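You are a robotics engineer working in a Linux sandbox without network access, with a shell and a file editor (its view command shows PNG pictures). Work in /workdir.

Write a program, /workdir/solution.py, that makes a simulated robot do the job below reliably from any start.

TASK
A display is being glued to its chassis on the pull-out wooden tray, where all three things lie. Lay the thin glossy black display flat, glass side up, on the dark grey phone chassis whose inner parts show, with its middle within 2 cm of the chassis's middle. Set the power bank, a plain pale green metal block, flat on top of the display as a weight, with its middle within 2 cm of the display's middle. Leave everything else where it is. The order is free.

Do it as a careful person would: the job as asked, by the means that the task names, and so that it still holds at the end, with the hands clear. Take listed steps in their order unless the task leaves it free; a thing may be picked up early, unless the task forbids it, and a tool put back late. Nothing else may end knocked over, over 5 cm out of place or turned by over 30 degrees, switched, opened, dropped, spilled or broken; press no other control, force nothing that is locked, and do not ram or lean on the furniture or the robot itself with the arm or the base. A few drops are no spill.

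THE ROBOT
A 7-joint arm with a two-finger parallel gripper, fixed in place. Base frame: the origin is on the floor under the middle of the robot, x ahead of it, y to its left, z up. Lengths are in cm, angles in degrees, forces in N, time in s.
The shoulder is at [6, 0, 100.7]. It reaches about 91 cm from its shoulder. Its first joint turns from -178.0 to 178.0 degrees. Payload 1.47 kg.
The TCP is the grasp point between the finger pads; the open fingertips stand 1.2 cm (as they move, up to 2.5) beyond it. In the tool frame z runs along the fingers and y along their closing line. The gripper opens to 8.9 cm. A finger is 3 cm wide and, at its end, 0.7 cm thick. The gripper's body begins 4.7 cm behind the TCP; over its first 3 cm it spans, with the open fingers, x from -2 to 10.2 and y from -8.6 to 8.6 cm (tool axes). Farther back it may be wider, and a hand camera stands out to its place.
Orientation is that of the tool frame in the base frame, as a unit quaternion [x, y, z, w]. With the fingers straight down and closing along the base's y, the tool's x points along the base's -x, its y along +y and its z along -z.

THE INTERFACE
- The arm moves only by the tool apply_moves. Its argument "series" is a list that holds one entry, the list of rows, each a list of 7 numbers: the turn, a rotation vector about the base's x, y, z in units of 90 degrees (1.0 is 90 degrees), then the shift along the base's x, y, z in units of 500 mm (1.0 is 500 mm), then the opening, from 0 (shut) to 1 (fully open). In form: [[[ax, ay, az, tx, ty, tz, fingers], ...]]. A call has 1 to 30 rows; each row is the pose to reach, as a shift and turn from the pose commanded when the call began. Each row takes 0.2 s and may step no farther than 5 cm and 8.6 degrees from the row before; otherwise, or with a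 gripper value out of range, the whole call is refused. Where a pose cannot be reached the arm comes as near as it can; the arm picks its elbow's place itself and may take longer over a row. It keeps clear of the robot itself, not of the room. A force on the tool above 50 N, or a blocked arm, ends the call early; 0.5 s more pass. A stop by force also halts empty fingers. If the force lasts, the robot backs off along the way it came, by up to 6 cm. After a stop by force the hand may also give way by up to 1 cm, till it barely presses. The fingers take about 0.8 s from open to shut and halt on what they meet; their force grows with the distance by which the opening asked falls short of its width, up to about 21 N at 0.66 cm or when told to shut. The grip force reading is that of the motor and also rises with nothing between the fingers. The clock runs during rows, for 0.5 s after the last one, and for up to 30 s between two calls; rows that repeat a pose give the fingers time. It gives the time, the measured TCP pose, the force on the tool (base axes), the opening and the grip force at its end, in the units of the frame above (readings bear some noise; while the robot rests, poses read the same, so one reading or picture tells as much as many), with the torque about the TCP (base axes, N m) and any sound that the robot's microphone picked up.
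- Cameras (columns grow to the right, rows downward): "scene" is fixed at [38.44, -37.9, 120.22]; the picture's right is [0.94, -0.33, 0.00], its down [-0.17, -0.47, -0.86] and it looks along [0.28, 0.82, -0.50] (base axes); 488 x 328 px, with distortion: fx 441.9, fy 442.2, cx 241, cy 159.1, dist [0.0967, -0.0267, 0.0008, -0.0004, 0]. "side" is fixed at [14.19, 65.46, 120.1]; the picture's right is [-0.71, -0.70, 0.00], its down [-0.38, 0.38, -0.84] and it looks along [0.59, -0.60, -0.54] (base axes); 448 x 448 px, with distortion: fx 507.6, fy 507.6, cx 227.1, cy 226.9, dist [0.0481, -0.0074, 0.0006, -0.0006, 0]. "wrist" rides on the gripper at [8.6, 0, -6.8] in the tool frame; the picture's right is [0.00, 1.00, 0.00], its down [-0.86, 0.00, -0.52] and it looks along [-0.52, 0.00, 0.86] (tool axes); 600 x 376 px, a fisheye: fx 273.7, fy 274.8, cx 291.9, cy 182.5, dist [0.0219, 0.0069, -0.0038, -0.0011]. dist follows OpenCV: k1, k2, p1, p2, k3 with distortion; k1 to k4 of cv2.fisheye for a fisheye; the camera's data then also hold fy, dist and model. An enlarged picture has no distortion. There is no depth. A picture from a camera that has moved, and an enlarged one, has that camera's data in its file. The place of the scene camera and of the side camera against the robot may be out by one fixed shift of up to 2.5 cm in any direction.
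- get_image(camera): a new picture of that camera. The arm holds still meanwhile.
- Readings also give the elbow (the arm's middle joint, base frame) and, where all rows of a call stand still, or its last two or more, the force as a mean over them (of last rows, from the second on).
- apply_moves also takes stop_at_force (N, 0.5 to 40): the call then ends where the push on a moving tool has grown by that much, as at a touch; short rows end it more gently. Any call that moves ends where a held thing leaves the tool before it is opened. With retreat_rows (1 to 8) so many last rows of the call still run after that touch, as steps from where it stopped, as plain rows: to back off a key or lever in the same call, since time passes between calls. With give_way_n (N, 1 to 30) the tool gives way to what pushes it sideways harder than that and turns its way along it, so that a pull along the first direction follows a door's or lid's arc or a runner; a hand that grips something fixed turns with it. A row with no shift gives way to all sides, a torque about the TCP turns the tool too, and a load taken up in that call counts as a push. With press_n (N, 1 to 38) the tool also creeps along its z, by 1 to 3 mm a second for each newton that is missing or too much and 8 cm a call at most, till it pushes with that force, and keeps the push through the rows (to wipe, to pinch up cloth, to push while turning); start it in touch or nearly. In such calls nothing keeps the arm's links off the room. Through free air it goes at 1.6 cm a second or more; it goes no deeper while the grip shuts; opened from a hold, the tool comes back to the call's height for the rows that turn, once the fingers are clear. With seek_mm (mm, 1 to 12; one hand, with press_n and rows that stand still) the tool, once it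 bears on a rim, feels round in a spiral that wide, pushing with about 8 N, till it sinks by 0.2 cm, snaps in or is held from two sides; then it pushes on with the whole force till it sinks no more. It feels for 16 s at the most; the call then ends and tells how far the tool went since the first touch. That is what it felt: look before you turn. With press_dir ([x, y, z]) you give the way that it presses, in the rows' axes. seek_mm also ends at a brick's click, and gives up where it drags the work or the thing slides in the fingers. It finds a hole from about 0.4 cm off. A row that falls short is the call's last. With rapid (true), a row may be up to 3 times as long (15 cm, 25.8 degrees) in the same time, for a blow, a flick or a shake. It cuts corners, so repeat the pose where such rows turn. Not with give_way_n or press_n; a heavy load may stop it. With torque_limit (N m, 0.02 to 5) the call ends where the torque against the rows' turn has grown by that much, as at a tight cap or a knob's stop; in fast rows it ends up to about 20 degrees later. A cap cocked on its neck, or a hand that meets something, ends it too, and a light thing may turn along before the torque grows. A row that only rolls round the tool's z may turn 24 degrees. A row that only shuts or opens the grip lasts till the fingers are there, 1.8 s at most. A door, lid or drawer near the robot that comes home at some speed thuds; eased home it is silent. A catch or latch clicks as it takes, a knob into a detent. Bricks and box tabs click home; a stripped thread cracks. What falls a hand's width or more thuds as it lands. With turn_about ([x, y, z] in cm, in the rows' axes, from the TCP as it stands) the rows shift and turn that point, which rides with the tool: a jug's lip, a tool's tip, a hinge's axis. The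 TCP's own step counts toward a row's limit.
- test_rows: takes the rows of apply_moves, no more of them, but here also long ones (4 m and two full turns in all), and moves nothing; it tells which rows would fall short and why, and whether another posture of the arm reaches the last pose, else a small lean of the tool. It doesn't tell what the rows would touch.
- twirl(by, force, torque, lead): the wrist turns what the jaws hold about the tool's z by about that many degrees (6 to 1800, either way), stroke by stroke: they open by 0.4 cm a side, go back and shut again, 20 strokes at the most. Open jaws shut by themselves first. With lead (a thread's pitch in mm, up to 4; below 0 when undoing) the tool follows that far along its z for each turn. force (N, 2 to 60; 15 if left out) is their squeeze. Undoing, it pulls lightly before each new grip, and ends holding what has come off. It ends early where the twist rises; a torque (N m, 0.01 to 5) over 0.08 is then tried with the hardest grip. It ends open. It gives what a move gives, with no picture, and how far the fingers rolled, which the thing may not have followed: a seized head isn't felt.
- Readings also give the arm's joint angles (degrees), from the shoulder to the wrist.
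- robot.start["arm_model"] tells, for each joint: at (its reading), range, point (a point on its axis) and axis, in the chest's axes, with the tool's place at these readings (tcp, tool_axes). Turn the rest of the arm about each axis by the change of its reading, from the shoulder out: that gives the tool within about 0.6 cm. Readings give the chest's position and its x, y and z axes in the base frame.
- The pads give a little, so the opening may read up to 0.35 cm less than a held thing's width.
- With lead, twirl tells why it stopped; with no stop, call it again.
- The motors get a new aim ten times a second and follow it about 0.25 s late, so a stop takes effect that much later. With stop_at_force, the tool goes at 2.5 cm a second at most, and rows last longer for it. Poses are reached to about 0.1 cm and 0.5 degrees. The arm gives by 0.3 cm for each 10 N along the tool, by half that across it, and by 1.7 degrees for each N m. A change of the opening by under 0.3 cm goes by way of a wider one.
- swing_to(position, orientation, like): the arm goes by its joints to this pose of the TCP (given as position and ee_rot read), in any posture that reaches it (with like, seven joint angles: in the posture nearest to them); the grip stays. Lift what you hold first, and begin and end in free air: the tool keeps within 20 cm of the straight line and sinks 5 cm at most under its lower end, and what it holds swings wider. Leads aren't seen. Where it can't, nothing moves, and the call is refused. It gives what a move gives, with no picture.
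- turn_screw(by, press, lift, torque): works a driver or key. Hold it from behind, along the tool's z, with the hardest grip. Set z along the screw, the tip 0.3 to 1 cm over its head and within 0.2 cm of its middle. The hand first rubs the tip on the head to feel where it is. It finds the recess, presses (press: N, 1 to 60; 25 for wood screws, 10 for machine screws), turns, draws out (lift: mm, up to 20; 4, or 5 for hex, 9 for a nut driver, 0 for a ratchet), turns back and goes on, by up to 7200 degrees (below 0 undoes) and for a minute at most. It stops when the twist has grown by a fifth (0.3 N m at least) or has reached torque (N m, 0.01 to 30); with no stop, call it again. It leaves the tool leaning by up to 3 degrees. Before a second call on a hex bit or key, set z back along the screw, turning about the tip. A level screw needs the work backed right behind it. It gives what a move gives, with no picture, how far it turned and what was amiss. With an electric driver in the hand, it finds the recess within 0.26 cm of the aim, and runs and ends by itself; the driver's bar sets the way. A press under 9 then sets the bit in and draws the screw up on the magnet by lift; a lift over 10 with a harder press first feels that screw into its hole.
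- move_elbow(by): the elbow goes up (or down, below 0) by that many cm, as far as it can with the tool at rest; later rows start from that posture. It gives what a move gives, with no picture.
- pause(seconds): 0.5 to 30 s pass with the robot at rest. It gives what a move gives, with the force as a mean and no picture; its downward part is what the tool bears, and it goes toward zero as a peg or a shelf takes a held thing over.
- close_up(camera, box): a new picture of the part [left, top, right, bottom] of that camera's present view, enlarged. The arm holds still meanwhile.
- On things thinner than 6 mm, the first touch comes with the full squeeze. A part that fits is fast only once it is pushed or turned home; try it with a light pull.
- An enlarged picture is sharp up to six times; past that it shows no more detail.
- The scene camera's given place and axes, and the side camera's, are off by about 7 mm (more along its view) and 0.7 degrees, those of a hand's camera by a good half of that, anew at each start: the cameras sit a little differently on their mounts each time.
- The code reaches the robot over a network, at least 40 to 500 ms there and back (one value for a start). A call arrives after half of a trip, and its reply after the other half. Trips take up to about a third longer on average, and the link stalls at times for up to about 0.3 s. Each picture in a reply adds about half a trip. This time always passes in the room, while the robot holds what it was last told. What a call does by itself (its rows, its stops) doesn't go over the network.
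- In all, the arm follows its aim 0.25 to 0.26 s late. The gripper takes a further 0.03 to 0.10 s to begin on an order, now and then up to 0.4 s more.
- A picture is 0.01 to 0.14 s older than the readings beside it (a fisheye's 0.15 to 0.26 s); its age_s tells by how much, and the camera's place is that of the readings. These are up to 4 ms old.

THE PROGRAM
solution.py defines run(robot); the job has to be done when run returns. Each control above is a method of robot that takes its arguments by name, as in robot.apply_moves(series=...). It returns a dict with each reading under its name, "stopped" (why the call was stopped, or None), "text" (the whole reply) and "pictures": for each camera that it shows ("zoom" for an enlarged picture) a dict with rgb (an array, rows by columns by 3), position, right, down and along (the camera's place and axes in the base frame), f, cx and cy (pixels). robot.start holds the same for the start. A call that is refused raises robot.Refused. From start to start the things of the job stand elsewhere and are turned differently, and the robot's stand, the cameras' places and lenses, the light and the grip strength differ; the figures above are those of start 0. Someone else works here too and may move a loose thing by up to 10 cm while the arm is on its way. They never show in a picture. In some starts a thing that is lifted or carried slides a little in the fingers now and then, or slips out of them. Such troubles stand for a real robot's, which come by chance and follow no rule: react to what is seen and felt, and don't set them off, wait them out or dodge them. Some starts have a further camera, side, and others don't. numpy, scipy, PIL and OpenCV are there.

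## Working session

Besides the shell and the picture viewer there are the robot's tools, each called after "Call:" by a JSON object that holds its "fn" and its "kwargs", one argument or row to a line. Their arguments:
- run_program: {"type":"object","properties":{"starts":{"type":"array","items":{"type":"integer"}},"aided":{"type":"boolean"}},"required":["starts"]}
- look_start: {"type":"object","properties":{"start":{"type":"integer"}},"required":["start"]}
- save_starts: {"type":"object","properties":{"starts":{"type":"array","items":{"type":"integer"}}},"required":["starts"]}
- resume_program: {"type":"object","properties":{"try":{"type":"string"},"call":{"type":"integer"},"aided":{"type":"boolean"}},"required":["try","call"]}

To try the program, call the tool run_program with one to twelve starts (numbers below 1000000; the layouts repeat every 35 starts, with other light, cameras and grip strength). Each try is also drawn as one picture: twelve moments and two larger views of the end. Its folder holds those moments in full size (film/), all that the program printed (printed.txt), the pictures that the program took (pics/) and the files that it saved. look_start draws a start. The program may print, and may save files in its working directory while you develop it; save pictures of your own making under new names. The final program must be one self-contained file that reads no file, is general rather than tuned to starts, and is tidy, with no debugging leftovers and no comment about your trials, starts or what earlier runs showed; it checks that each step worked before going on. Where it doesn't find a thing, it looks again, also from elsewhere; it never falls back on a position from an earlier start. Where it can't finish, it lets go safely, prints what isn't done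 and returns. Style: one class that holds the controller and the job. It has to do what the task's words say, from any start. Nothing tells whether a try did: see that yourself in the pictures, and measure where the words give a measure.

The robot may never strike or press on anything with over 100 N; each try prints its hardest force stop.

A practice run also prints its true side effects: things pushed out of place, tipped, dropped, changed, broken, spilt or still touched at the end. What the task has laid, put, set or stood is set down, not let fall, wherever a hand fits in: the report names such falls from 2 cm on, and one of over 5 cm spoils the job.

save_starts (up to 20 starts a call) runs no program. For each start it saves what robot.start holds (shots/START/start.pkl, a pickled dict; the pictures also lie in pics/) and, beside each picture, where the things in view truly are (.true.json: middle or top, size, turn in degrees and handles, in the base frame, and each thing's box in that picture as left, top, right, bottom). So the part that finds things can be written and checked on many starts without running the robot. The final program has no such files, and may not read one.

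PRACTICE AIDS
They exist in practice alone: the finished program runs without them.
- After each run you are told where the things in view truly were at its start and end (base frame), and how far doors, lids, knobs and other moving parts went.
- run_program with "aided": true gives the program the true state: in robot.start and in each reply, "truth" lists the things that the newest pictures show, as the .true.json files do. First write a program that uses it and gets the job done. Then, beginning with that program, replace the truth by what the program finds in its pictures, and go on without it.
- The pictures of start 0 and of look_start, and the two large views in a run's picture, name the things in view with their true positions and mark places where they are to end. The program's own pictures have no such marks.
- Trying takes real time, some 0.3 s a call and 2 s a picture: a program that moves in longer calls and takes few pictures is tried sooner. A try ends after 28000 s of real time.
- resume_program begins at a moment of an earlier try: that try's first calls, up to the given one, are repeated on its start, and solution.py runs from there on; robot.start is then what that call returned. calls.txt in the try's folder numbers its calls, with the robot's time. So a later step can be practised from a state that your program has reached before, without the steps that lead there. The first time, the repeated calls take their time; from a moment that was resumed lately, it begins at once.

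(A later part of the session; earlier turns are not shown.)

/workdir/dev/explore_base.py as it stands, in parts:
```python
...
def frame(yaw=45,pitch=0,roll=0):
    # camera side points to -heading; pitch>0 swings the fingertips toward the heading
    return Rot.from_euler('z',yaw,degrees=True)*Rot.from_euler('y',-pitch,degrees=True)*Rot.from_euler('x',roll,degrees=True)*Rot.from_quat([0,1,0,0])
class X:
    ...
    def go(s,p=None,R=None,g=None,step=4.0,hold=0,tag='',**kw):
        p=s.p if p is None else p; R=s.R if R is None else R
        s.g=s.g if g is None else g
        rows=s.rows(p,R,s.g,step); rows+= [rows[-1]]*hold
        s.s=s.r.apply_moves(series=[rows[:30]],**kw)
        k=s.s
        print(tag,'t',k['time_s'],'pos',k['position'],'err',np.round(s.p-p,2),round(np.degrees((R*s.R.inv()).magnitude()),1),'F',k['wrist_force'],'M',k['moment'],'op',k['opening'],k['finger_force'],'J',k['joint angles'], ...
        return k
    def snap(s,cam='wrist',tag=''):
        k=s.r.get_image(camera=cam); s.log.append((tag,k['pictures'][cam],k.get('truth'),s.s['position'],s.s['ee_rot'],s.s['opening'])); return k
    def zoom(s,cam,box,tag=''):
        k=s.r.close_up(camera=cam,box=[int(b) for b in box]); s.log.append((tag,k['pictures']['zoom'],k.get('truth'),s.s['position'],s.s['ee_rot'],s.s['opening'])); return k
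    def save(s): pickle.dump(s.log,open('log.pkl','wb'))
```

```bash
cd /workdir; ls runs/002_start0 runs/002_start0/*/; cut -c1-330 runs/002_start0/printed.txt
```

```text
runs/002_start0:
calls.txt
film
film.png
log.pkl
pics
printed.txt
solution.py

runs/002_start0/film/:
00_0s.png
01_5s.png
02_11s.png
03_16s.png
04_22s.png
05_27s.png
06_27s.png
07_33s.png
08_38s.png
09_44s.png
10_53s.png
11_55s.png

runs/002_start0/pics/:
000_scene.json
000_scene.png
000_side.json
000_side.png
000_wrist.json
000_wrist.png
002_wrist.json
002_wrist.png
004_wrist.json
004_wrist.png
005_zoom.json
005_zoom.png
008_wrist.json
008_wrist.png
022_wrist.json
022_wrist.png
034_wrist.json
034_wrist.png
042_wrist.json
042_wrist.png
044_wrist.json
044_wrist.png
046_wrist.json
046_wrist.png
049_wrist.json
049_wrist.png
survey t 2.2 pos [57.69, 23.15, 92.03] err [-0.03  0.03  0.03] 0.2 F [-0.3, 0.7, -0.6] M [-0.09, 0.01, -0.03] op 8.89 0.1 J [-28.8, 41.7, 69.9, 95.6, -40.8, 72.4, -175.3] None []
time_s: 2.2
position: [57.69, 23.15, 92.03]
ee_rot: [-0.382, 0.924, 0.001, 0.001]
wrist_force: [-0.3, 0.7, -0.6]
moment: [-0.09, 0.01, -0.03]
opening: 8.89
finger_force: 0.1
joint angles: [-28.8, 41.7, 69.9, 95.6, -40.8, 72.4, -175.3]
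elbow: [26.59, -5.78, 121.44]
joints allow a turn about the tool's z of: [360.0, -10.0]
chest position: [-0.02, 0.0, 100.69]
chest axes: [[1.0, -0.0001, 0.0], [0.0001, 1.0, -0.0001], [0.0, 0.0001, 1.0]]
dict_keys(['stopped', 'text', 'time_s', 'position', 'ee_rot', 'wrist_force', 'moment', 'opening', 'finger_force', 'joint angles', 'elbow', "joints allow a turn about the tool's z of", 'chest position', 'chest axes', 'truth', 'pictures'])
bank t 4.5 pos [67.82, 15.22, 85.6] err [-8.99  6.95  5.6 ] 9.5 F [0.4, 0.1, -0.1] M [-0.01, 0.0, 0.01] op 8.89 0.1 J [-38.5, 89.4, 100.9, 88.1, -90.8, 90.5, -175.3] None []
1.61 times; it has an f, cx and cy of its own {'position': array([61.  ,  8.43, 90.72]), 'right': array([-0.7062,  0.708 , -0.0029]), 'down': array([0.5286, 0.53  , 0.663 ]), 'along': array([ 0.471 ,  0.4667, -0.7486]), 'f': 440.0, 'cx': 401.7, 'cy': 318.1, 'age_s': 0.246, 'rgb': (600, 600, 3)}
bank t 6.3 pos [67.95, 15.19, 85.47] err [-12.4   10.45  11.47] 9.7 F [-0.9, -0.1, 0.4] M [0.01, 0.0, 0.02] op 8.89 0.1 J [-38.7, 88.1, 99.4, 87.9, -89.4, 89.1, -175.5] None []
free t 7.7 pos [67.97, 15.19, 85.11] err [-2.48  0.55  9.11] 10.5 F [0.0, 0.1, -0.1] M [-0.01, 0.03, 0.0] op 8.89 0.2 J [-38.4, 89.9, 100.7, 88.0, -91.3, 90.3, -175.6] None []
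above t 8.7 pos [68.16, 15.15, 84.21] err [-2.29 -0.9  13.71] 9.8 F [0.0, -0.6, 0.1] M [-0.02, 0.02, 0.04] op 8.89 0.1 J [-37.9, 90.1, 99.7, 87.0, -91.3, 90.0, -175.4] None []
touch 1 t 10.6 pos [68.4, 14.87, 83.16] err [-2.05 -1.18 16.66] 9.4 F [-0.4, 0.1, 0.6] M [0.0, -0.03, -0.04] op 8.89 0.0 J [-37.7, 90.3, 98.6, 86.5, -91.8, 89.4, -175.3] None []
time_s: 10.6
position: [68.4, 14.87, 83.16]
ee_rot: [-0.372, 0.924, 0.03, 0.076]
wrist_force: [-0.4, 0.1, 0.6]
moment: [0.0, -0.03, -0.04]
opening: 8.89
finger_force: 0.0
joint angles: [-37.7, 90.3, 98.6, 86.5, -91.8, 89.4, -175.3]
elbow: [32.61, -13.69, 101.61]
out of reach, approached as far as the arm can: row 6 (row 6: joint 7 at its end (1 is at the shoulder); short by 0.3 cm and 1.0 degrees)
joints allow a turn about the tool's z of: [350.0, 0.0]
chest position: [-0.02, 0.0, 100.69]
chest axes: [[1.0, 0.0, 0.0], [0.0, 1.0, 0.0], [0.0, 0.0, 1.0]]
 t 11.6 pos [68.46, 14.75, 83.29] err [ 0.06 -0.12 -1.37] 8.7 F [0.1, 0.2, -0.2] M [0.02, 0.0, -0.03] op 8.89 0.2 J [-37.2, 89.9, 98.6, 85.5, -91.2, 90.0, -175.2] None []
above t 13.2 pos [68.56, 14.74, 82.78] err [-1.89 -1.31 12.28] 8.4 F [-0.4, -0.2, -0.6] M [-0.02, 0.01, -0.03] op 7.6 0.1 J [-36.8, 89.9, 98.0, 85.1, -91.5, 89.9, -175.3] None []
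touch 0.85 t 16.1 pos [68.76, 14.78, 80.74] err [-1.69 -1.27 14.24] 7.3 F [-0.1, -0.2, -0.2] M [0.0, 0.02, 0.03] op 7.6 0.1 J [-35.9, 90.2, 95.6, 83.8, -91.6, 88.5, -175.3] None []
 t 17.1 pos [68.77, 14.52, 80.85] err [ 0.01 -0.26 -1.39] 7.5 F [-0.4, -0.3, -0.6] M [0.0, 0.04, 0.03] op 7.6 0.1 J [-36.2, 90.1, 95.6, 83.9, -91.5, 88.5, -175.5] None []
above t 18.6 pos [68.86, 14.56, 80.36] err [-1.59 -1.49  9.86] 6.9 F [0.6, -0.1, 0.3] M [0.0, 0.0, 0.0] op 6.66 0.0 J [-35.5, 90.1, 95.1, 83.0, -91.4, 88.5, -175.4] None []
touch 0.75 t 21.8 pos [68.97, 14.63, 78.38] err [-1.48 -1.42 11.88] 5.8 F [0.9, -0.4, 0.9] M [-0.03, -0.05, -0.01] op 6.66 0.0 J [-34.5, 90.1, 92.4, 81.7, -91.1, 87.0, -175.6] None []
 t 22.8 pos [68.96, 14.64, 78.39] err [-0.01  0.01 -1.49] 5.8 F [-0.2, 0.1, 0.0] M [-0.03, -0.02, 0.0] op 6.66 0.0 J [-34.5, 90.1, 92.4, 81.8, -91.1, 87.0, -175.6] None []
above t 24.2 pos [69.0, 14.63, 77.96] err [-1.45 -1.42  7.46] 5.9 F [0.9, -0.4, 0.5] M [0.02, 0.03, 0.0] op 6.18 0.1 J [-34.5, 90.3, 92.0, 81.7, -91.3, 86.5, -175.7] None []
touch 0.7 t 26.1 pos [69.12, 14.47, 77.29] err [-1.33 -1.58 10.79] 5.7 F [-0.5, 0.2, 0.4] M [0.02, 0.02, 0.01] op 6.18 0.1 J [-34.2, 90.1, 90.9, 81.2, -91.1, 85.9, -175.4] None []
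 t 27.0 pos [69.11, 14.49, 77.29] err [-0.01  0.02 -1.5 ] 5.8 F [0.5, 0.4, 0.4] M [0.01, -0.03, 0.01] op 6.18 0.0 J [-34.2, 90.1, 90.9, 81.2, -91.1, 85.9, -175.4] None []
above t 28.5 pos [69.24, 14.52, 77.01] err [-1.21 -1.53  6.51] 5.7 F [1.1, -0.3, -1.5] M [-0.02, 0.02, -0.02] op 5.26 0.0 J [-34.0, 90.3, 90.6, 80.8, -91.2, 85.6, -175.5] None []
touch 0.6 t 30.5 pos [69.31, 14.42, 76.14] err [-1.14 -1.63  9.64] 5.5 F [1.2, -0.2, 0.5] M [-0.04, 0.0, 0.0] op 5.26 0.0 J [-33.5, 90.7, 89.9, 80.2, -91.7, 85.3, -175.1] None []
 t 31.5 pos [69.31, 14.43, 76.15] err [ 0.    0.01 -1.49] 5.5 F [0.7, 0.1, -0.3] M [-0.01, 0.01, -0.04] op 5.26 0.1 J [-33.5, 90.7, 89.9, 80.2, -91.7, 85.3, -175.1] None []
above t 32.5 pos [69.27, 14.49, 75.98] err [-1.18 -1.56  5.48] 5.4 F [0.1, 0.1, 0.0] M [-0.04, -0.04, 0.0] op 0.0 16.3 J [-33.3, 89.1, 88.0, 80.1, -89.8, 83.8, -175.1] None []
touch 0.0 t 34.7 pos [69.28, 14.47, 75.0] err [-1.17 -1.58  8.5 ] 5.1 F [0.1, 0.0, 0.4] M [0.01, 0.04, -0.02] op 0.0 17.2 J [-32.8, 88.3, 85.6, 79.7, -88.7, 82.0, -175.1] None []
 t 35.7 pos [69.28, 14.49, 75.02] err [ 0.    0.02 -1.48] 5.1 F [-0.5, 0.5, -0.1] M [-0.02, 0.02, 0.02] op 0.0 16.4 J [-32.8, 88.3, 85.6, 79.7, -88.8, 82.1, -175.1] None []
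 t 37.0 pos [69.28, 14.49, 75.02] err [-1.17 -1.56  2.02] 5.1 F [-0.7, -0.5, 0.0] M [0.03, -0.02, 0.03] op 0.0 17.3 J [-32.8, 88.3, 85.6, 79.7, -88.7, 82.1, -175.1] None []
 t 38.0 pos [69.0, 14.07, 74.76] err [3.29 2.76 1.76] 5.0 F [0.2, 0.5, 0.9] M [-0.01, 0.04, 0.02] op 0.0 16.8 J [-33.6, 88.4, 85.4, 80.3, -88.4, 82.1, -175.3] None []
lip t 40.8 pos [67.99, 13.11, 73.06] err [2.28 1.8  5.06] 3.9 F [-0.2, 0.2, 0.3] M [0.02, 0.01, 0.0] op 0.0 17.1 J [-35.8, 91.2, 86.2, 82.8, -91.5, 83.3, -175.2] None []
 t 41.8 pos [67.8, 12.86, 73.36] err [ 2.09  1.55 -2.64] 3.7 F [0.4, -0.1, 0.1] M [0.03, 0.03, -0.02] op 0.0 17.0 J [-36.1, 90.7, 86.2, 83.3, -91.3, 83.8, -175.0] None []
 t 44.0 pos [52.78, 32.37, 80.05] err [0.01 0.06 0.05] 0.3 F [0.8, -0.8, 0.1] M [-0.01, 0.05, -0.01] op 8.92 0.1 J [-22.5, 85.3, 92.0, 98.0, -85.0, 91.2, -149.3] None []
 t 46.1 pos [40.08, 45.0, 80.0] err [ 0.04 -0.04  0.  ] 0.3 F [0.6, 0.2, -0.8] M [-0.01, 0.12, 0.0] op 8.92 0.1 J [-4.8, 84.8, 91.6, 99.0, -84.5, 90.9, -130.8] None []
 t 48.3 pos [36.87, 48.13, 74.06] err [-0.35  0.26  0.06] 0.1 F [-0.3, 0.2, 0.3] M [-0.01, 0.01, 0.03] op 0.0 14.3 J [1.0, 88.8, 86.2, 97.4, -89.3, 86.2, -126.8] None []
rail t 53.2 pos [37.33, 47.77, 70.04] err [ 0.11 -0.1   2.04] 0.1 F [0.0, -0.8, 0.5] M [-0.01, -0.02, 0.01] op 0.0 14.0 J [0.8, 91.6, 82.8, 96.6, -92.4, 83.2, -127.4] stopped in row 18: the force on the tool changed by as much as was asked; the commanded pose now lies on the row's line, as far along as the tool got []
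 t 55.0 pos [37.18, 47.87, 79.89] err [-0.04 -0.   -0.11] 0.4 F [-0.2, 0.0, 0.1] M [-0.01, 0.0, -0.01] op 0.0 14.3 J [0.1, 84.7, 91.2, 97.7, -84.9, 90.4, -127.2] None []
```

View /workdir/runs/002_start0/film.png

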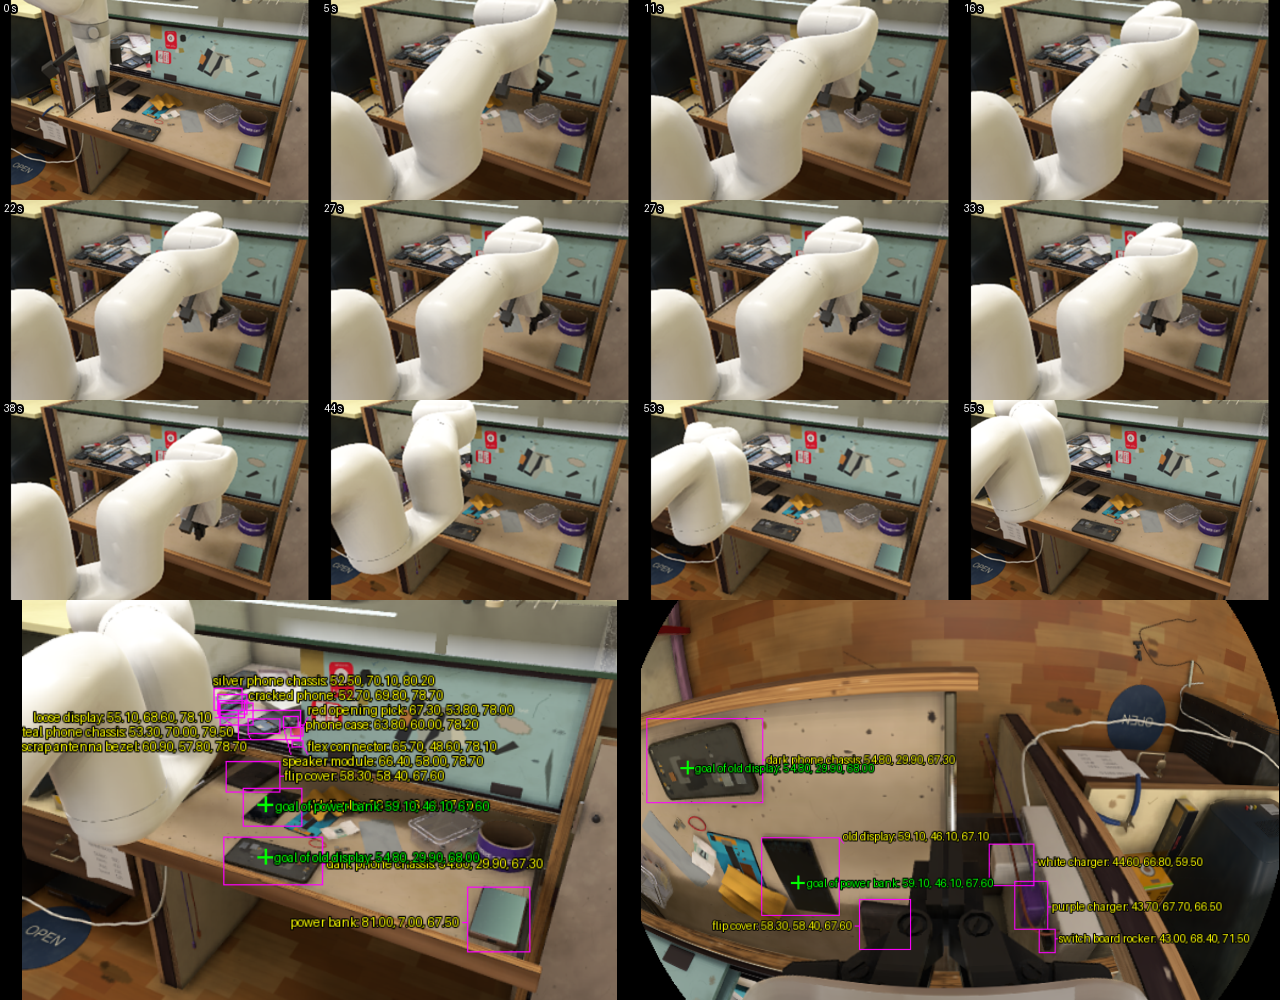

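```bash
cd /workdir; cat > dev/mont.py <<'E'
import sys
from PIL import Image, ImageDraw
out=sys.argv[1]; n=int(sys.argv[2]); sc=float(sys.argv[3]); fs=sys.argv[4:]
ims=[Image.open(f).convert('RGB') for f in fs]
ims=[i.resize((int(i.width*sc),int(i.height*sc)),Image.BICUBIC) for i in ims]
W=max(i.width for i in ims);H=max(i.height for i in ims)
M=Image.new('RGB',(W*n,H*((len(ims)+n-1)//n)))
for k,i in enumerate(ims):
    ImageDraw.Draw(i).text((3,3),'/'.join(fs[k].split('/')[-3:]).replace('pics/',''),fill=(255,255,0))
    M.paste(i,((k%n)*W,(k//n)*H))
M.save(out)
E
cd runs/002_start0/pics; python3 ../../../dev/mont.py /workdir/dev/m.png 2 1.4 002_wrist.png 004_wrist.png 022_wrist.png 042_wrist.png 044_wrist.png 046_wrist.png; cat ../calls.txt | head -12
```

```text
1 2.2 s apply_moves
2 2.5 s get_image
3 4.5 s apply_moves
4 4.8 s get_image
5 5.2 s close_up
6 6.3 s apply_moves
7 6.5 s get_image
8 7.7 s apply_moves
9 8.7 s apply_moves
10 10.6 s apply_moves
11 11.6 s apply_moves
12 13.2 s apply_moves
```

View /workdir/dev/m.png

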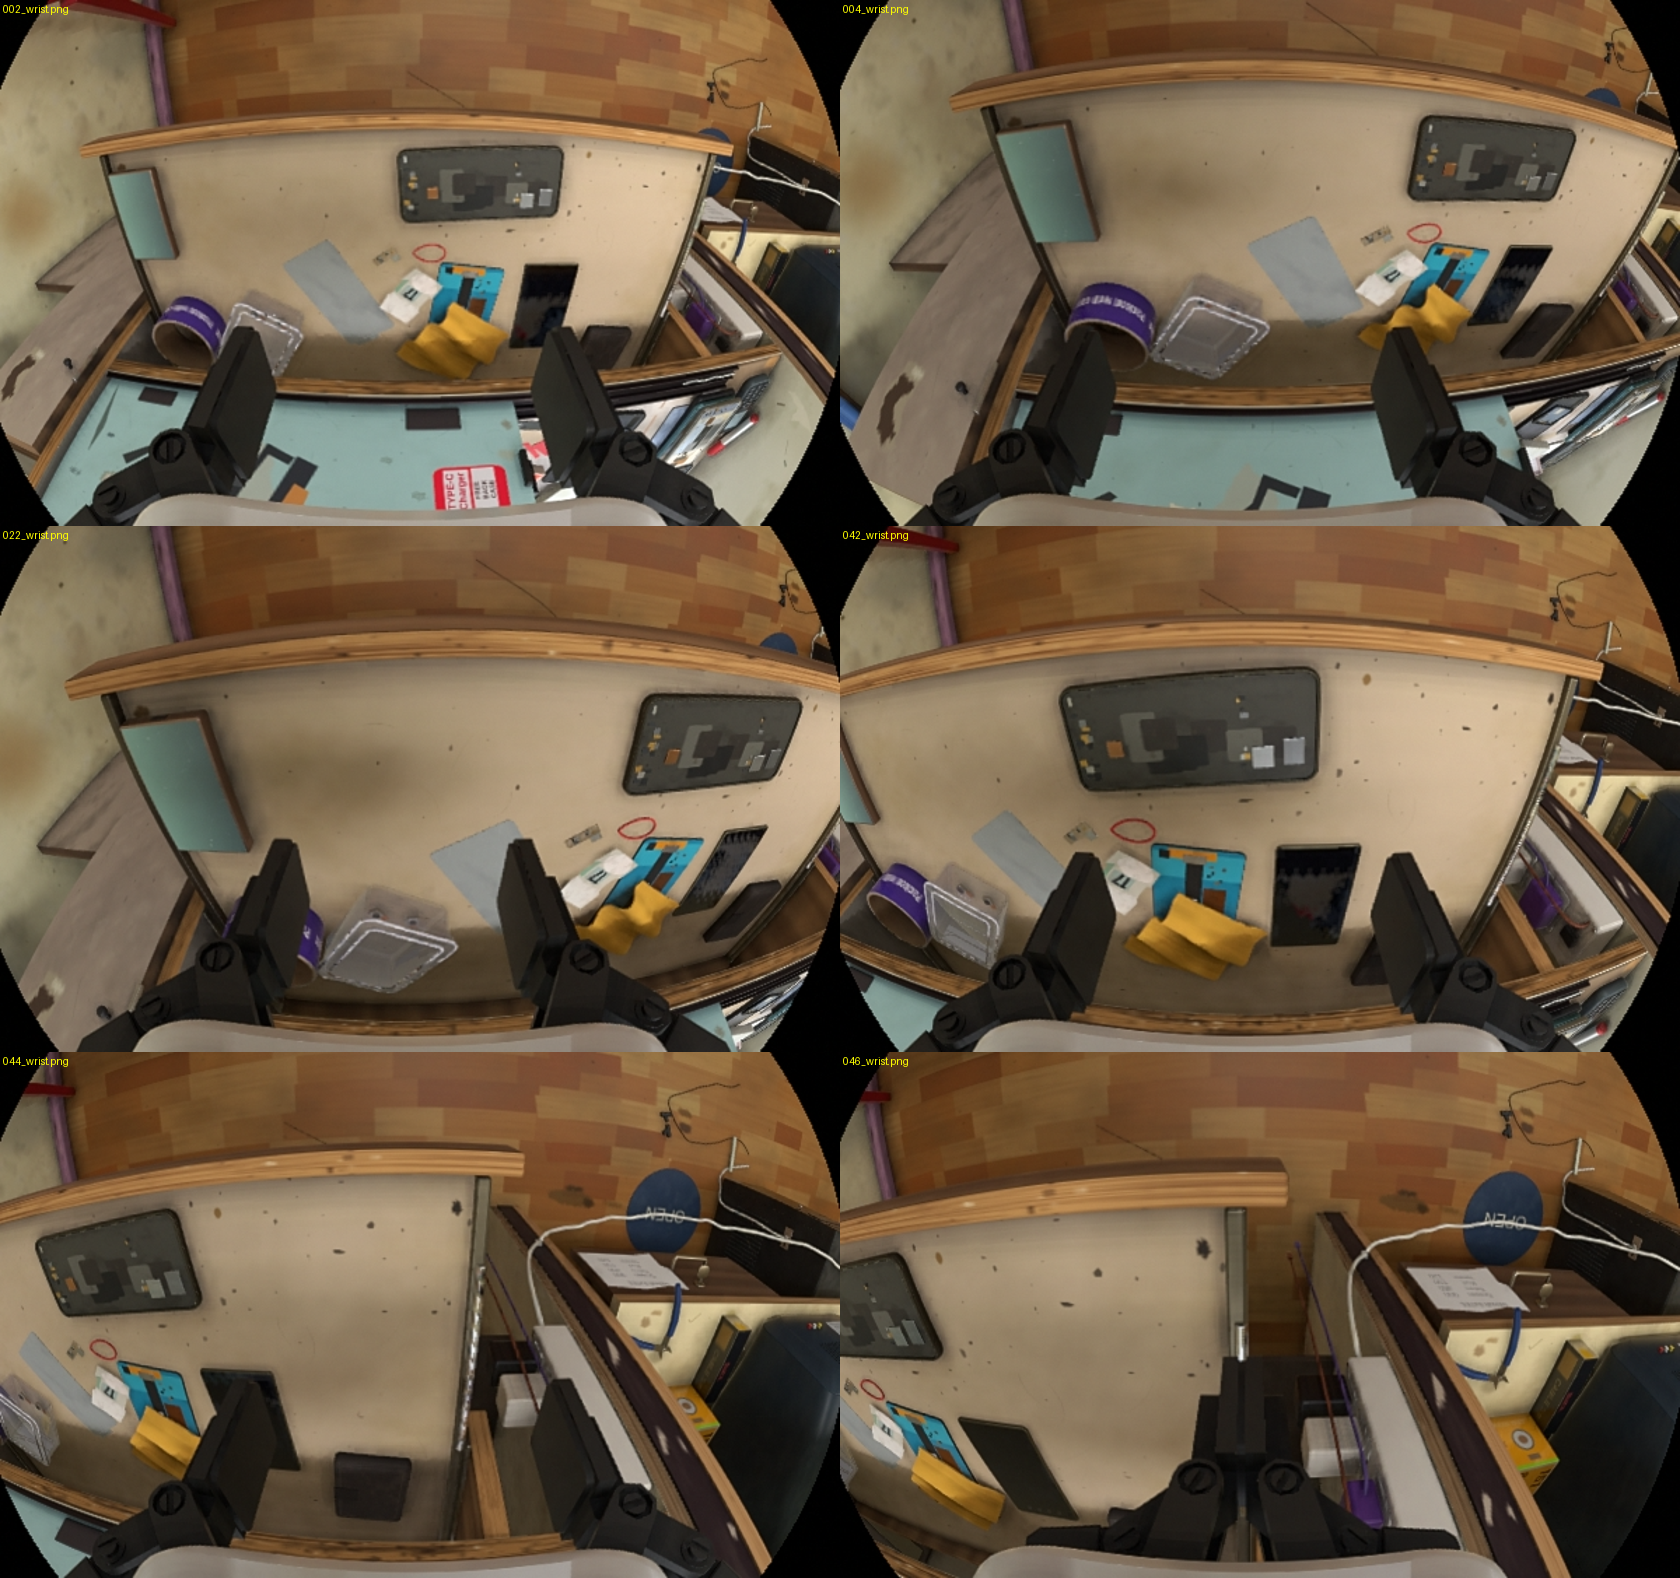

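```bash
cd /workdir; cat dev/explore_base.py > solution.py; cat >> solution.py <<'E'
def run(robot):
    x=X(robot)
    h=np.array(x.th['pull-out tray']['handles'][0]); h[2]=0
    P=lambda u,v,z:h+U*u+V*v+Z*z
    x.s=robot.swing_to(position=list(P(0,0,92)),orientation=list(frame(45,0).as_quat()),like=[25,10,0,120,0,50,160]); print(x.s['text'])
    x.snap()
    x.go(P(6,-15,76),frame(45,0),tag='free'); 
    for g in (1,0.85,0.78,0.72,0.66,0.0):
        x.go(P(6,-12,70.5),frame(45,0),g=g,hold=3,tag='above')
        k=x.go(P(6,-12,66.5),frame(45,0),step=0.2,stop_at_force=3,tag=f'touch {g}')
        k=x.s=robot.pause(seconds=1); print('   rest',k['position'],k['wrist_force'],k['ee_rot'])
        x.go(x.p+Z*1.5,frame(45,0))
    x.go(P(6,-12,73),frame(45,0))
    x.go(P(0.3,-12,73),frame(45,0))
    x.go(P(0.3,-12,68),frame(45,0),step=0.25,stop_at_force=3,tag='lip')
    x.go(P(0.3,-12,76),frame(45,0))
    x.go(P(6,-12,73),frame(45,20),g=0.78,hold=3)
    x.go(P(6,-12,68),frame(45,20),step=0.25,stop_at_force=3,tag='touch tilt 20')
    k=x.s=robot.pause(seconds=1); print('   rest',k['position'],k['wrist_force'],k['ee_rot'],k['moment'])
    x.zoom('side',[130,130,300,300])
    x.go(P(6,-12,76),frame(45,20),g=1)
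    x.go(P(6,-24,80),frame(45,20),tag='bank'); x.snap()
    x.go(P(8,-29,74),frame(45,20),tag='bank'); x.snap()
    x.zoom('wrist',[150,50,450,350])
    x.zoom('scene',[300,150,470,320])
    x.go(P(6,-24,80),frame(45,20),tag='bank')
    x.go(P(6,0,80),frame(45,0),tag='mid')
    x.zoom('side',[100,50,400,350])
    x.go(P(8,15,80),frame(45,0),tag='left')
    x.snap()
    x.go(P(8,27,74),frame(45,0),tag='left')
    x.zoom('scene',[50,30,250,230])
    x.go(P(12,15,74),frame(45,20),tag='left')
    x.zoom('scene',[100,30,300,230])
    x.snap('side')
    x.snap()
    x.save()
E
```

```text
(no output)
```

Call:
{"fn": "run_program", "kwargs": {
  "starts": [0],
  "aided": true
}}

```text
start 0: the program ran to its end; ended at 89 s after 53 calls; force stops 0; side effects: none; picture: runs/003_start0/film.png
truly, at the start (base frame, cm): old display middle [59.1, 46.1, 67.1], turned -45.0 degrees; dark phone chassis middle [54.8, 29.9, 67.3], turned 48.0 degrees; power bank middle [81.0, 7.0, 67.5], turned -45.0 degrees; rubber band middle [63.2, 31.9, 67.1]; metal bracket middle [66.6, 29.4, 67.1], turned -100.0 degrees; small parts bag middle [68.1, 34.2, 67.3]; stickered sliding door middle [79.2, 28.9, 88.0], slid to 0.0 (shut 27.0, open 0.0); inner sliding door middle [79.9, 30.3, 88.0], slid to 0.0 (shut 36.0, open 0.0); display backing plate middle [73.6, 29.1, 67.0], turned -15.0 degrees; new display middle [66.9, 40.6, 67.1], turned -52.0 degrees; pull-out tray middle [70.2, 35.9, 66.3], slid to 20.0 (shut 0.0, open 20.0); flex connector middle [65.7, 48.6, 78.1], turned 35.0 degrees; yellow cleaning cloth middle [69.5, 42.6, 67.9]; camera module middle [80.9, 26.3, 67.6], turned -45.0 degrees; clear box lid middle [83.6, 25.6, 70.6], turned -76.0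 degrees; red opening pick middle [67.3, 53.8, 78.0], turned -8.0 degrees
truly, at the end (base frame, cm): old display middle [59.1, 46.1, 67.1], turned -45.0 degrees; dark phone chassis middle [54.8, 29.9, 67.3], turned 48.0 degrees; power bank middle [78.9, 12.1, 67.5], turned -45.0 degrees; rubber band middle [63.2, 31.9, 67.1]; new display middle [66.9, 40.6, 67.1], turned -52.0 degrees; flex connector middle [65.7, 48.6, 78.1], turned 35.0 degrees; small parts bag middle [67.5, 33.7, 67.3]; yellow cleaning cloth middle [69.5, 42.6, 67.9]; metal bracket middle [66.6, 29.4, 67.1], turned -100.0 degrees; pull-out tray middle [70.2, 35.9, 66.3], slid to 19.99 (shut 0.0, open 20.0); scrap antenna bezel middle [60.9, 57.8, 78.7], turned -162.0 degrees; red opening pick middle [67.3, 53.8, 78.0], turned -8.0 degrees; flip cover middle [58.3, 58.4, 67.6], turned -52.0 degrees; speaker module middle [66.4, 58.0, 78.7], turned 2.0 degrees; phone case middle [63.8, 60.0, 78.2], turned -55.0 degrees; display backing plate middle [73.6, 29.1, 67.0], turned -15.0 degrees
truly, parts that move: stickered sliding door slides from 270 (shut) to 0 (open) mm: 0 at the start, 0 to 0 on the way, 0 at the end; inner sliding door slides from 360 (shut) to 0 (open) mm: 0 at the start, 0 to 0 on the way, 0 at the end; pull-out tray slides from 0 (shut) to 200 (open) mm: 200 at the start, 199.9 to 200 on the way, 199.9 at the end; switch board rocker turns from -9 (shut) to 9 (open) degrees: -9 at the start, -9 to -9 on the way, -9 at the end
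 0.03 17.4 J [20.1, 43.0, -9.0, 97.0, 9.4, 40.6, 141.1] None []
lip t 60.5 pos [64.3, 12.71, 70.84] err [ 0.   -0.02  2.84] 0.2 F [0.1, 0.0, 0.6] M [0.01, 0.01, -0.01] op 0.03 17.1 J [19.9, 46.0, -8.7, 95.8, 9.9, 38.8, 140.9] stopped in row 11: the force on the tool changed by as much as was asked; the commanded pose now lies on the row's line, as far along as the tool got []
 t 61.8 pos [64.13, 12.68, 75.98] err [-0.17 -0.05 -0.02] 0.4 F [-0.7, 0.3, 0.5] M [0.01, -0.01, 0.02] op 0.03 17.0 J [21.0, 39.7, -10.1, 97.1, 9.2, 43.8, 141.8] None []
 t 63.8 pos [68.47, 16.69, 72.88] err [ 0.14 -0.07 -0.12] 0.2 F [-0.1, -0.4, -0.6] M [0.02, 0.03, -0.01] op 6.9 0.0 J [10.8, 44.8, 3.6, 99.5, 23.0, 20.4, 127.3] None []
touch tilt 20 t 68.0 pos [68.37, 16.9, 69.27] err [0.04 0.14 1.27] 0.4 F [-0.2, -0.3, 0.4] M [0.0, 0.01, 0.0] op 6.9 0.1 J [10.5, 49.7, 4.6, 97.8, 24.0, 17.2, 125.8] stopped in row 17: the force on the tool changed by as much as was asked; the commanded pose now lies on the row's line, as far along as the tool got []
   rest [68.33, 16.83, 69.27] [0.0, -0.2, 0.0] [-0.378, 0.91, 0.066, 0.159] [0.0, 0.01, -0.01]
 t 71.4 pos [68.39, 16.7, 76.01] err [ 0.06 -0.06  0.01] 0.2 F [-0.5, 0.3, 0.6] M [0.01, -0.03, 0.0] op 8.87 0.0 J [12.1, 40.6, 2.0, 100.8, 23.4, 23.0, 127.9] None []
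bank t 73.2 pos [76.82, 8.36, 79.83] err [ 0.01  0.09 -0.17] 0.3 F [0.2, 0.3, 0.4] M [0.01, 0.01, -0.05] op 8.87 0.0 J [4.0, 49.2, -0.2, 77.7, 21.5, 39.6, 123.9] None []
bank t 74.9 pos [81.71, 6.29, 73.85] err [-0.05  0.14 -0.15] 0.5 F [0.1, 0.6, -0.9] M [0.0, -0.03, -0.03] op 8.87 0.0 J [2.2, 68.5, -1.0, 52.4, 20.1, 46.3, 125.0] None []
bank t 77.7 pos [76.66, 8.2, 80.25] err [-0.15 -0.07  0.25] 0.2 F [-0.9, -0.9, 1.6] M [-0.02, 0.02, 0.0] op 8.87 0.0 J [4.5, 48.5, -1.0, 78.2, 21.9, 39.9, 123.6] None []
mid t 80.4 pos [59.98, 25.22, 79.82] err [ 0.14 -0.02 -0.18] 0.4 F [-0.8, -0.8, 0.1] M [0.0, 0.01, -0.04] op 8.87 0.1 J [32.5, 35.9, -8.8, 95.9, 6.6, 48.9, 155.7] None []
left t 83.2 pos [50.55, 37.23, 80.08] err [-0.1  -0.03  0.08] 0.3 F [-0.3, 0.0, -0.7] M [-0.04, 0.0, 0.0] op 8.87 0.0 J [46.1, 32.8, -7.2, 100.5, 5.3, 47.1, 171.2] None []
left t 85.9 pos [42.36, 45.76, 73.93] err [ 0.2   0.01 -0.07] 0.2 F [0.1, 1.2, 0.0] M [-0.03, -0.02, 0.03] op 8.87 0.1 J [70.3, 42.4, -21.4, 99.3, 21.4, 42.2, 172.9] None []
left t 87.9 pos [53.53, 40.12, 74.14] err [0.05 0.03 0.14] 0.3 F [0.8, 0.5, 0.6] M [-0.07, -0.02, -0.03] op 8.87 0.2 J [55.8, 40.5, -14.6, 108.0, 37.1, 15.3, 146.9] None []
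```

```bash
cd /workdir; cut -c1-210 runs/003_start0/printed.txt | head -45; cd runs/003_start0/pics; ls *.png; python3 ../../../dev/mont.py /workdir/dev/m.png 3 1 $(ls *.png | tail -n +4)
```

```text
time_s: 6.9
position: [55.56, 21.01, 92.02]
ee_rot: [-0.385, 0.923, 0.001, 0.001]
wrist_force: [0.1, 0.3, -0.7]
moment: [-0.05, 0.05, -0.03]
opening: 8.89
finger_force: 0.1
joint angles: [30.7, 15.5, -8.6, 105.4, 2.8, 59.2, 155.7]
elbow: [17.39, 5.82, 127.54]
chest position: [-0.02, 0.0, 100.69]
chest axes: [[1.0, 0.0, 0.0], [0.0, 1.0, 0.0], [0.0, 0.0, 1.0]]
free t 9.3 pos [70.45, 14.52, 75.99] err [ 0.   -0.12 -0.01] 0.4 F [0.5, -0.2, 0.2] M [0.01, 0.01, 0.01] op 8.89 0.1 J [17.5, 52.3, -7.0, 73.9, 6.8, 54.4, 144.4] None []
above t 11.1 pos [68.43, 17.0, 70.59] err [0.1  0.24 0.09] 0.3 F [0.4, 0.1, 0.7] M [0.01, 0.0, 0.02] op 8.89 0.1 J [20.1, 54.9, -6.7, 79.2, 7.6, 46.2, 146.2] None []
touch 1 t 14.5 pos [68.3, 16.76, 68.23] err [-0.03  0.    1.73] 0.3 F [-0.5, 0.0, 0.5] M [0.0, 0.0, -0.01] op 8.89 0.0 J [19.8, 57.5, -6.4, 78.6, 7.9, 44.2, 145.4] stopped in row 13: the force on the tool chang
   rest [68.3, 16.74, 68.23] [0.6, 0.1, 1.5] [-0.385, 0.923, 0.0, 0.001]
 t 17.4 pos [68.25, 16.8, 69.73] err [-0.05  0.06  0.  ] 0.5 F [0.4, 0.9, -0.6] M [0.03, 0.0, -0.02] op 8.89 0.0 J [20.5, 55.8, -7.1, 79.0, 7.7, 45.8, 146.3] None []
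above t 19.0 pos [68.29, 16.78, 70.52] err [-0.04  0.02  0.02] 0.4 F [-0.8, -1.0, -0.2] M [-0.01, -0.01, -0.01] op 7.57 0.0 J [20.1, 54.7, -6.9, 79.6, 7.9, 46.0, 145.4] None []
touch 0.85 t 22.2 pos [68.43, 16.69, 68.7] err [ 0.1  -0.07  2.2 ] 0.3 F [-0.8, -1.2, 0.3] M [0.03, 0.0, 0.01] op 7.57 0.4 J [20.0, 57.1, -6.8, 78.4, 8.2, 44.8, 145.2] stopped in row 12: the force on the tool c
   rest [68.44, 16.69, 68.7] [-0.2, -0.4, -0.1] [-0.385, 0.923, 0.001, 0.002]
 t 25.8 pos [68.58, 16.66, 70.36] err [ 0.14 -0.03  0.16] 0.4 F [0.1, -0.1, -0.4] M [-0.01, -0.01, 0.01] op 7.57 0.0 J [20.2, 55.8, -7.2, 77.8, 8.1, 47.3, 145.8] None []
above t 28.1 pos [68.26, 16.72, 70.38] err [-0.07 -0.04 -0.12] 0.5 F [-0.3, 0.4, -0.4] M [0.04, 0.03, -0.01] op 6.86 0.1 J [20.4, 54.7, -7.2, 80.0, 8.3, 45.5, 145.6] None []
touch 0.78 t 30.9 pos [68.24, 16.74, 68.89] err [-0.09 -0.02  2.39] 0.3 F [0.1, 0.0, 0.5] M [0.0, -0.01, 0.0] op 6.86 0.5 J [20.3, 56.6, -7.0, 79.2, 8.5, 44.5, 145.1] stopped in row 10: the force on the tool ch
   rest [68.25, 16.74, 68.89] [-0.1, 0.4, 0.5] [-0.384, 0.923, 0.001, 0.002]
 t 33.8 pos [68.2, 16.78, 70.33] err [-0.05  0.04 -0.06] 0.4 F [0.2, 0.0, -0.7] M [-0.02, 0.01, 0.0] op 6.86 0.1 J [20.7, 54.9, -7.5, 79.5, 8.4, 46.2, 145.9] None []
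above t 35.4 pos [68.37, 16.77, 70.54] err [0.04 0.01 0.04] 0.2 F [-0.4, 0.5, 0.6] M [0.03, -0.02, 0.01] op 6.4 0.0 J [20.6, 55.0, -7.5, 79.1, 8.2, 46.5, 145.4] None []
touch 0.72 t 38.1 pos [68.36, 16.74, 69.02] err [ 0.03 -0.02  2.52] 0.2 F [0.4, 0.5, 0.9] M [0.04, 0.01, 0.01] op 6.4 0.2 J [20.5, 56.8, -7.4, 78.5, 8.5, 45.3, 145.2] stopped in row 10: the force on the tool ch
   rest [68.27, 16.79, 69.04] [-0.7, 0.3, 0.0] [-0.384, 0.923, -0.001, -0.001]
 t 41.0 pos [68.29, 16.74, 70.52] err [ 0.02 -0.05 -0.02] 0.4 F [1.1, 0.0, -0.2] M [0.0, 0.06, -0.01] op 6.4 0.1 J [20.4, 54.7, -7.4, 79.7, 8.8, 46.0, 144.9] None []
above t 42.6 pos [68.34, 16.83, 70.53] err [0.01 0.07 0.03] 0.4 F [-0.3, -0.1, 0.2] M [-0.01, 0.01, 0.01] op 5.88 0.0 J [20.9, 55.0, -7.8, 79.0, 8.6, 46.7, 145.8] None []
touch 0.66 t 45.3 pos [68.31, 16.85, 69.13] err [-0.02  0.09  2.63] 0.4 F [-0.1, 0.3, 1.0] M [0.05, 0.03, -0.02] op 5.88 0.1 J [20.8, 56.7, -7.7, 78.4, 8.9, 45.5, 145.6] stopped in row 10: the force on the tool
   rest [68.33, 16.83, 69.14] [0.3, 0.4, 1.2] [-0.38, 0.925, -0.001, -0.002]
 t 48.2 pos [68.4, 16.75, 70.65] err [ 0.07 -0.08  0.01] 0.4 F [0.8, 0.2, -0.1] M [0.02, -0.02, -0.03] op 5.88 0.1 J [20.6, 54.7, -7.6, 79.4, 9.0, 46.3, 144.8] None []
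above t 49.8 pos [68.32, 16.86, 70.56] err [-0.01  0.1   0.06] 0.2 F [-0.9, 0.1, 0.2] M [0.04, 0.02, -0.02] op 0.03 17.0 J [20.9, 54.9, -7.8, 79.2, 8.7, 46.6, 145.2] None []
touch 0.0 t 52.1 pos [68.29, 16.72, 69.46] err [-0.04 -0.04  2.96] 0.2 F [0.7, -0.2, 0.6] M [0.02, 0.02, 0.01] op 0.03 15.0 J [20.8, 56.2, -7.8, 78.9, 8.9, 45.6, 145.0] stopped in row 8: the force on the tool c
   rest [68.3, 16.72, 69.46] [0.6, -0.4, 0.1] [-0.384, 0.923, 0.0, -0.001]
 t 55.0 pos [68.33, 16.8, 71.0] err [0.03 0.08 0.04] 0.4 F [0.1, -0.3, 0.3] M [0.01, -0.01, -0.01] op 0.03 17.3 J [21.1, 54.4, -8.2, 79.4, 9.0, 46.9, 145.5] None []
 t 56.1 pos [68.4, 16.8, 72.96] err [ 0.07  0.04 -0.04] 0.2 F [0.8, -0.4, -0.5] M [-0.01, 0.04, -0.01] op 0.03 17.4 J [21.2, 52.4, -8.4, 79.5, 8.7, 48.8, 145.1] None []
 t 57.5 pos [64.07, 12.62, 72.95] err [-0.23 -0.11 -0.05] 0.2 F [-1.0, -0.9, 1.6] M [0.01, -0.04, -0.07] op 0.03 17.4 J [20.1, 43.0, -9.0, 97.0, 9.4, 40.6, 141.1] None []
lip t 60.5 pos [64.3, 12.71, 70.84] err [ 0.   -0.02  2.84] 0.2 F [0.1, 0.0, 0.6] M [0.01, 0.01, -0.01] op 0.03 17.1 J [19.9, 46.0, -8.7, 95.8, 9.9, 38.8, 140.9] stopped in row 11: the force on the tool changed
 t 61.8 pos [64.13, 12.68, 75.98] err [-0.17 -0.05 -0.02] 0.4 F [-0.7, 0.3, 0.5] M [0.01, -0.01, 0.02] op 0.03 17.0 J [21.0, 39.7, -10.1, 97.1, 9.2, 43.8, 141.8] None []
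 t 63.8 pos [68.47, 16.69, 72.88] err [ 0.14 -0.07 -0.12] 0.2 F [-0.1, -0.4, -0.6] M [0.02, 0.03, -0.01] op 6.9 0.0 J [10.8, 44.8, 3.6, 99.5, 23.0, 20.4, 127.3] None []
touch tilt 20 t 68.0 pos [68.37, 16.9, 69.27] err [0.04 0.14 1.27] 0.4 F [-0.2, -0.3, 0.4] M [0.0, 0.01, 0.0] op 6.9 0.1 J [10.5, 49.7, 4.6, 97.8, 24.0, 17.2, 125.8] stopped in row 17: the force on the tool cha
   rest [68.33, 16.83, 69.27] [0.0, -0.2, 0.0] [-0.378, 0.91, 0.066, 0.159] [0.0, 0.01, -0.01]
 t 71.4 pos [68.39, 16.7, 76.01] err [ 0.06 -0.06  0.01] 0.2 F [-0.5, 0.3, 0.6] M [0.01, -0.03, 0.0] op 8.87 0.0 J [12.1, 40.6, 2.0, 100.8, 23.4, 23.0, 127.9] None []
bank t 73.2 pos [76.82, 8.36, 79.83] err [ 0.01  0.09 -0.17] 0.3 F [0.2, 0.3, 0.4] M [0.01, 0.01, -0.05] op 8.87 0.0 J [4.0, 49.2, -0.2, 77.7, 21.5, 39.6, 123.9] None []
000_scene.png
000_side.png
000_wrist.png
003_wrist.png
046_zoom.png
049_wrist.png
052_wrist.png
053_zoom.png
054_zoom.png
058_zoom.png
060_wrist.png
063_zoom.png
065_zoom.png
066_side.png
067_wrist.png
```

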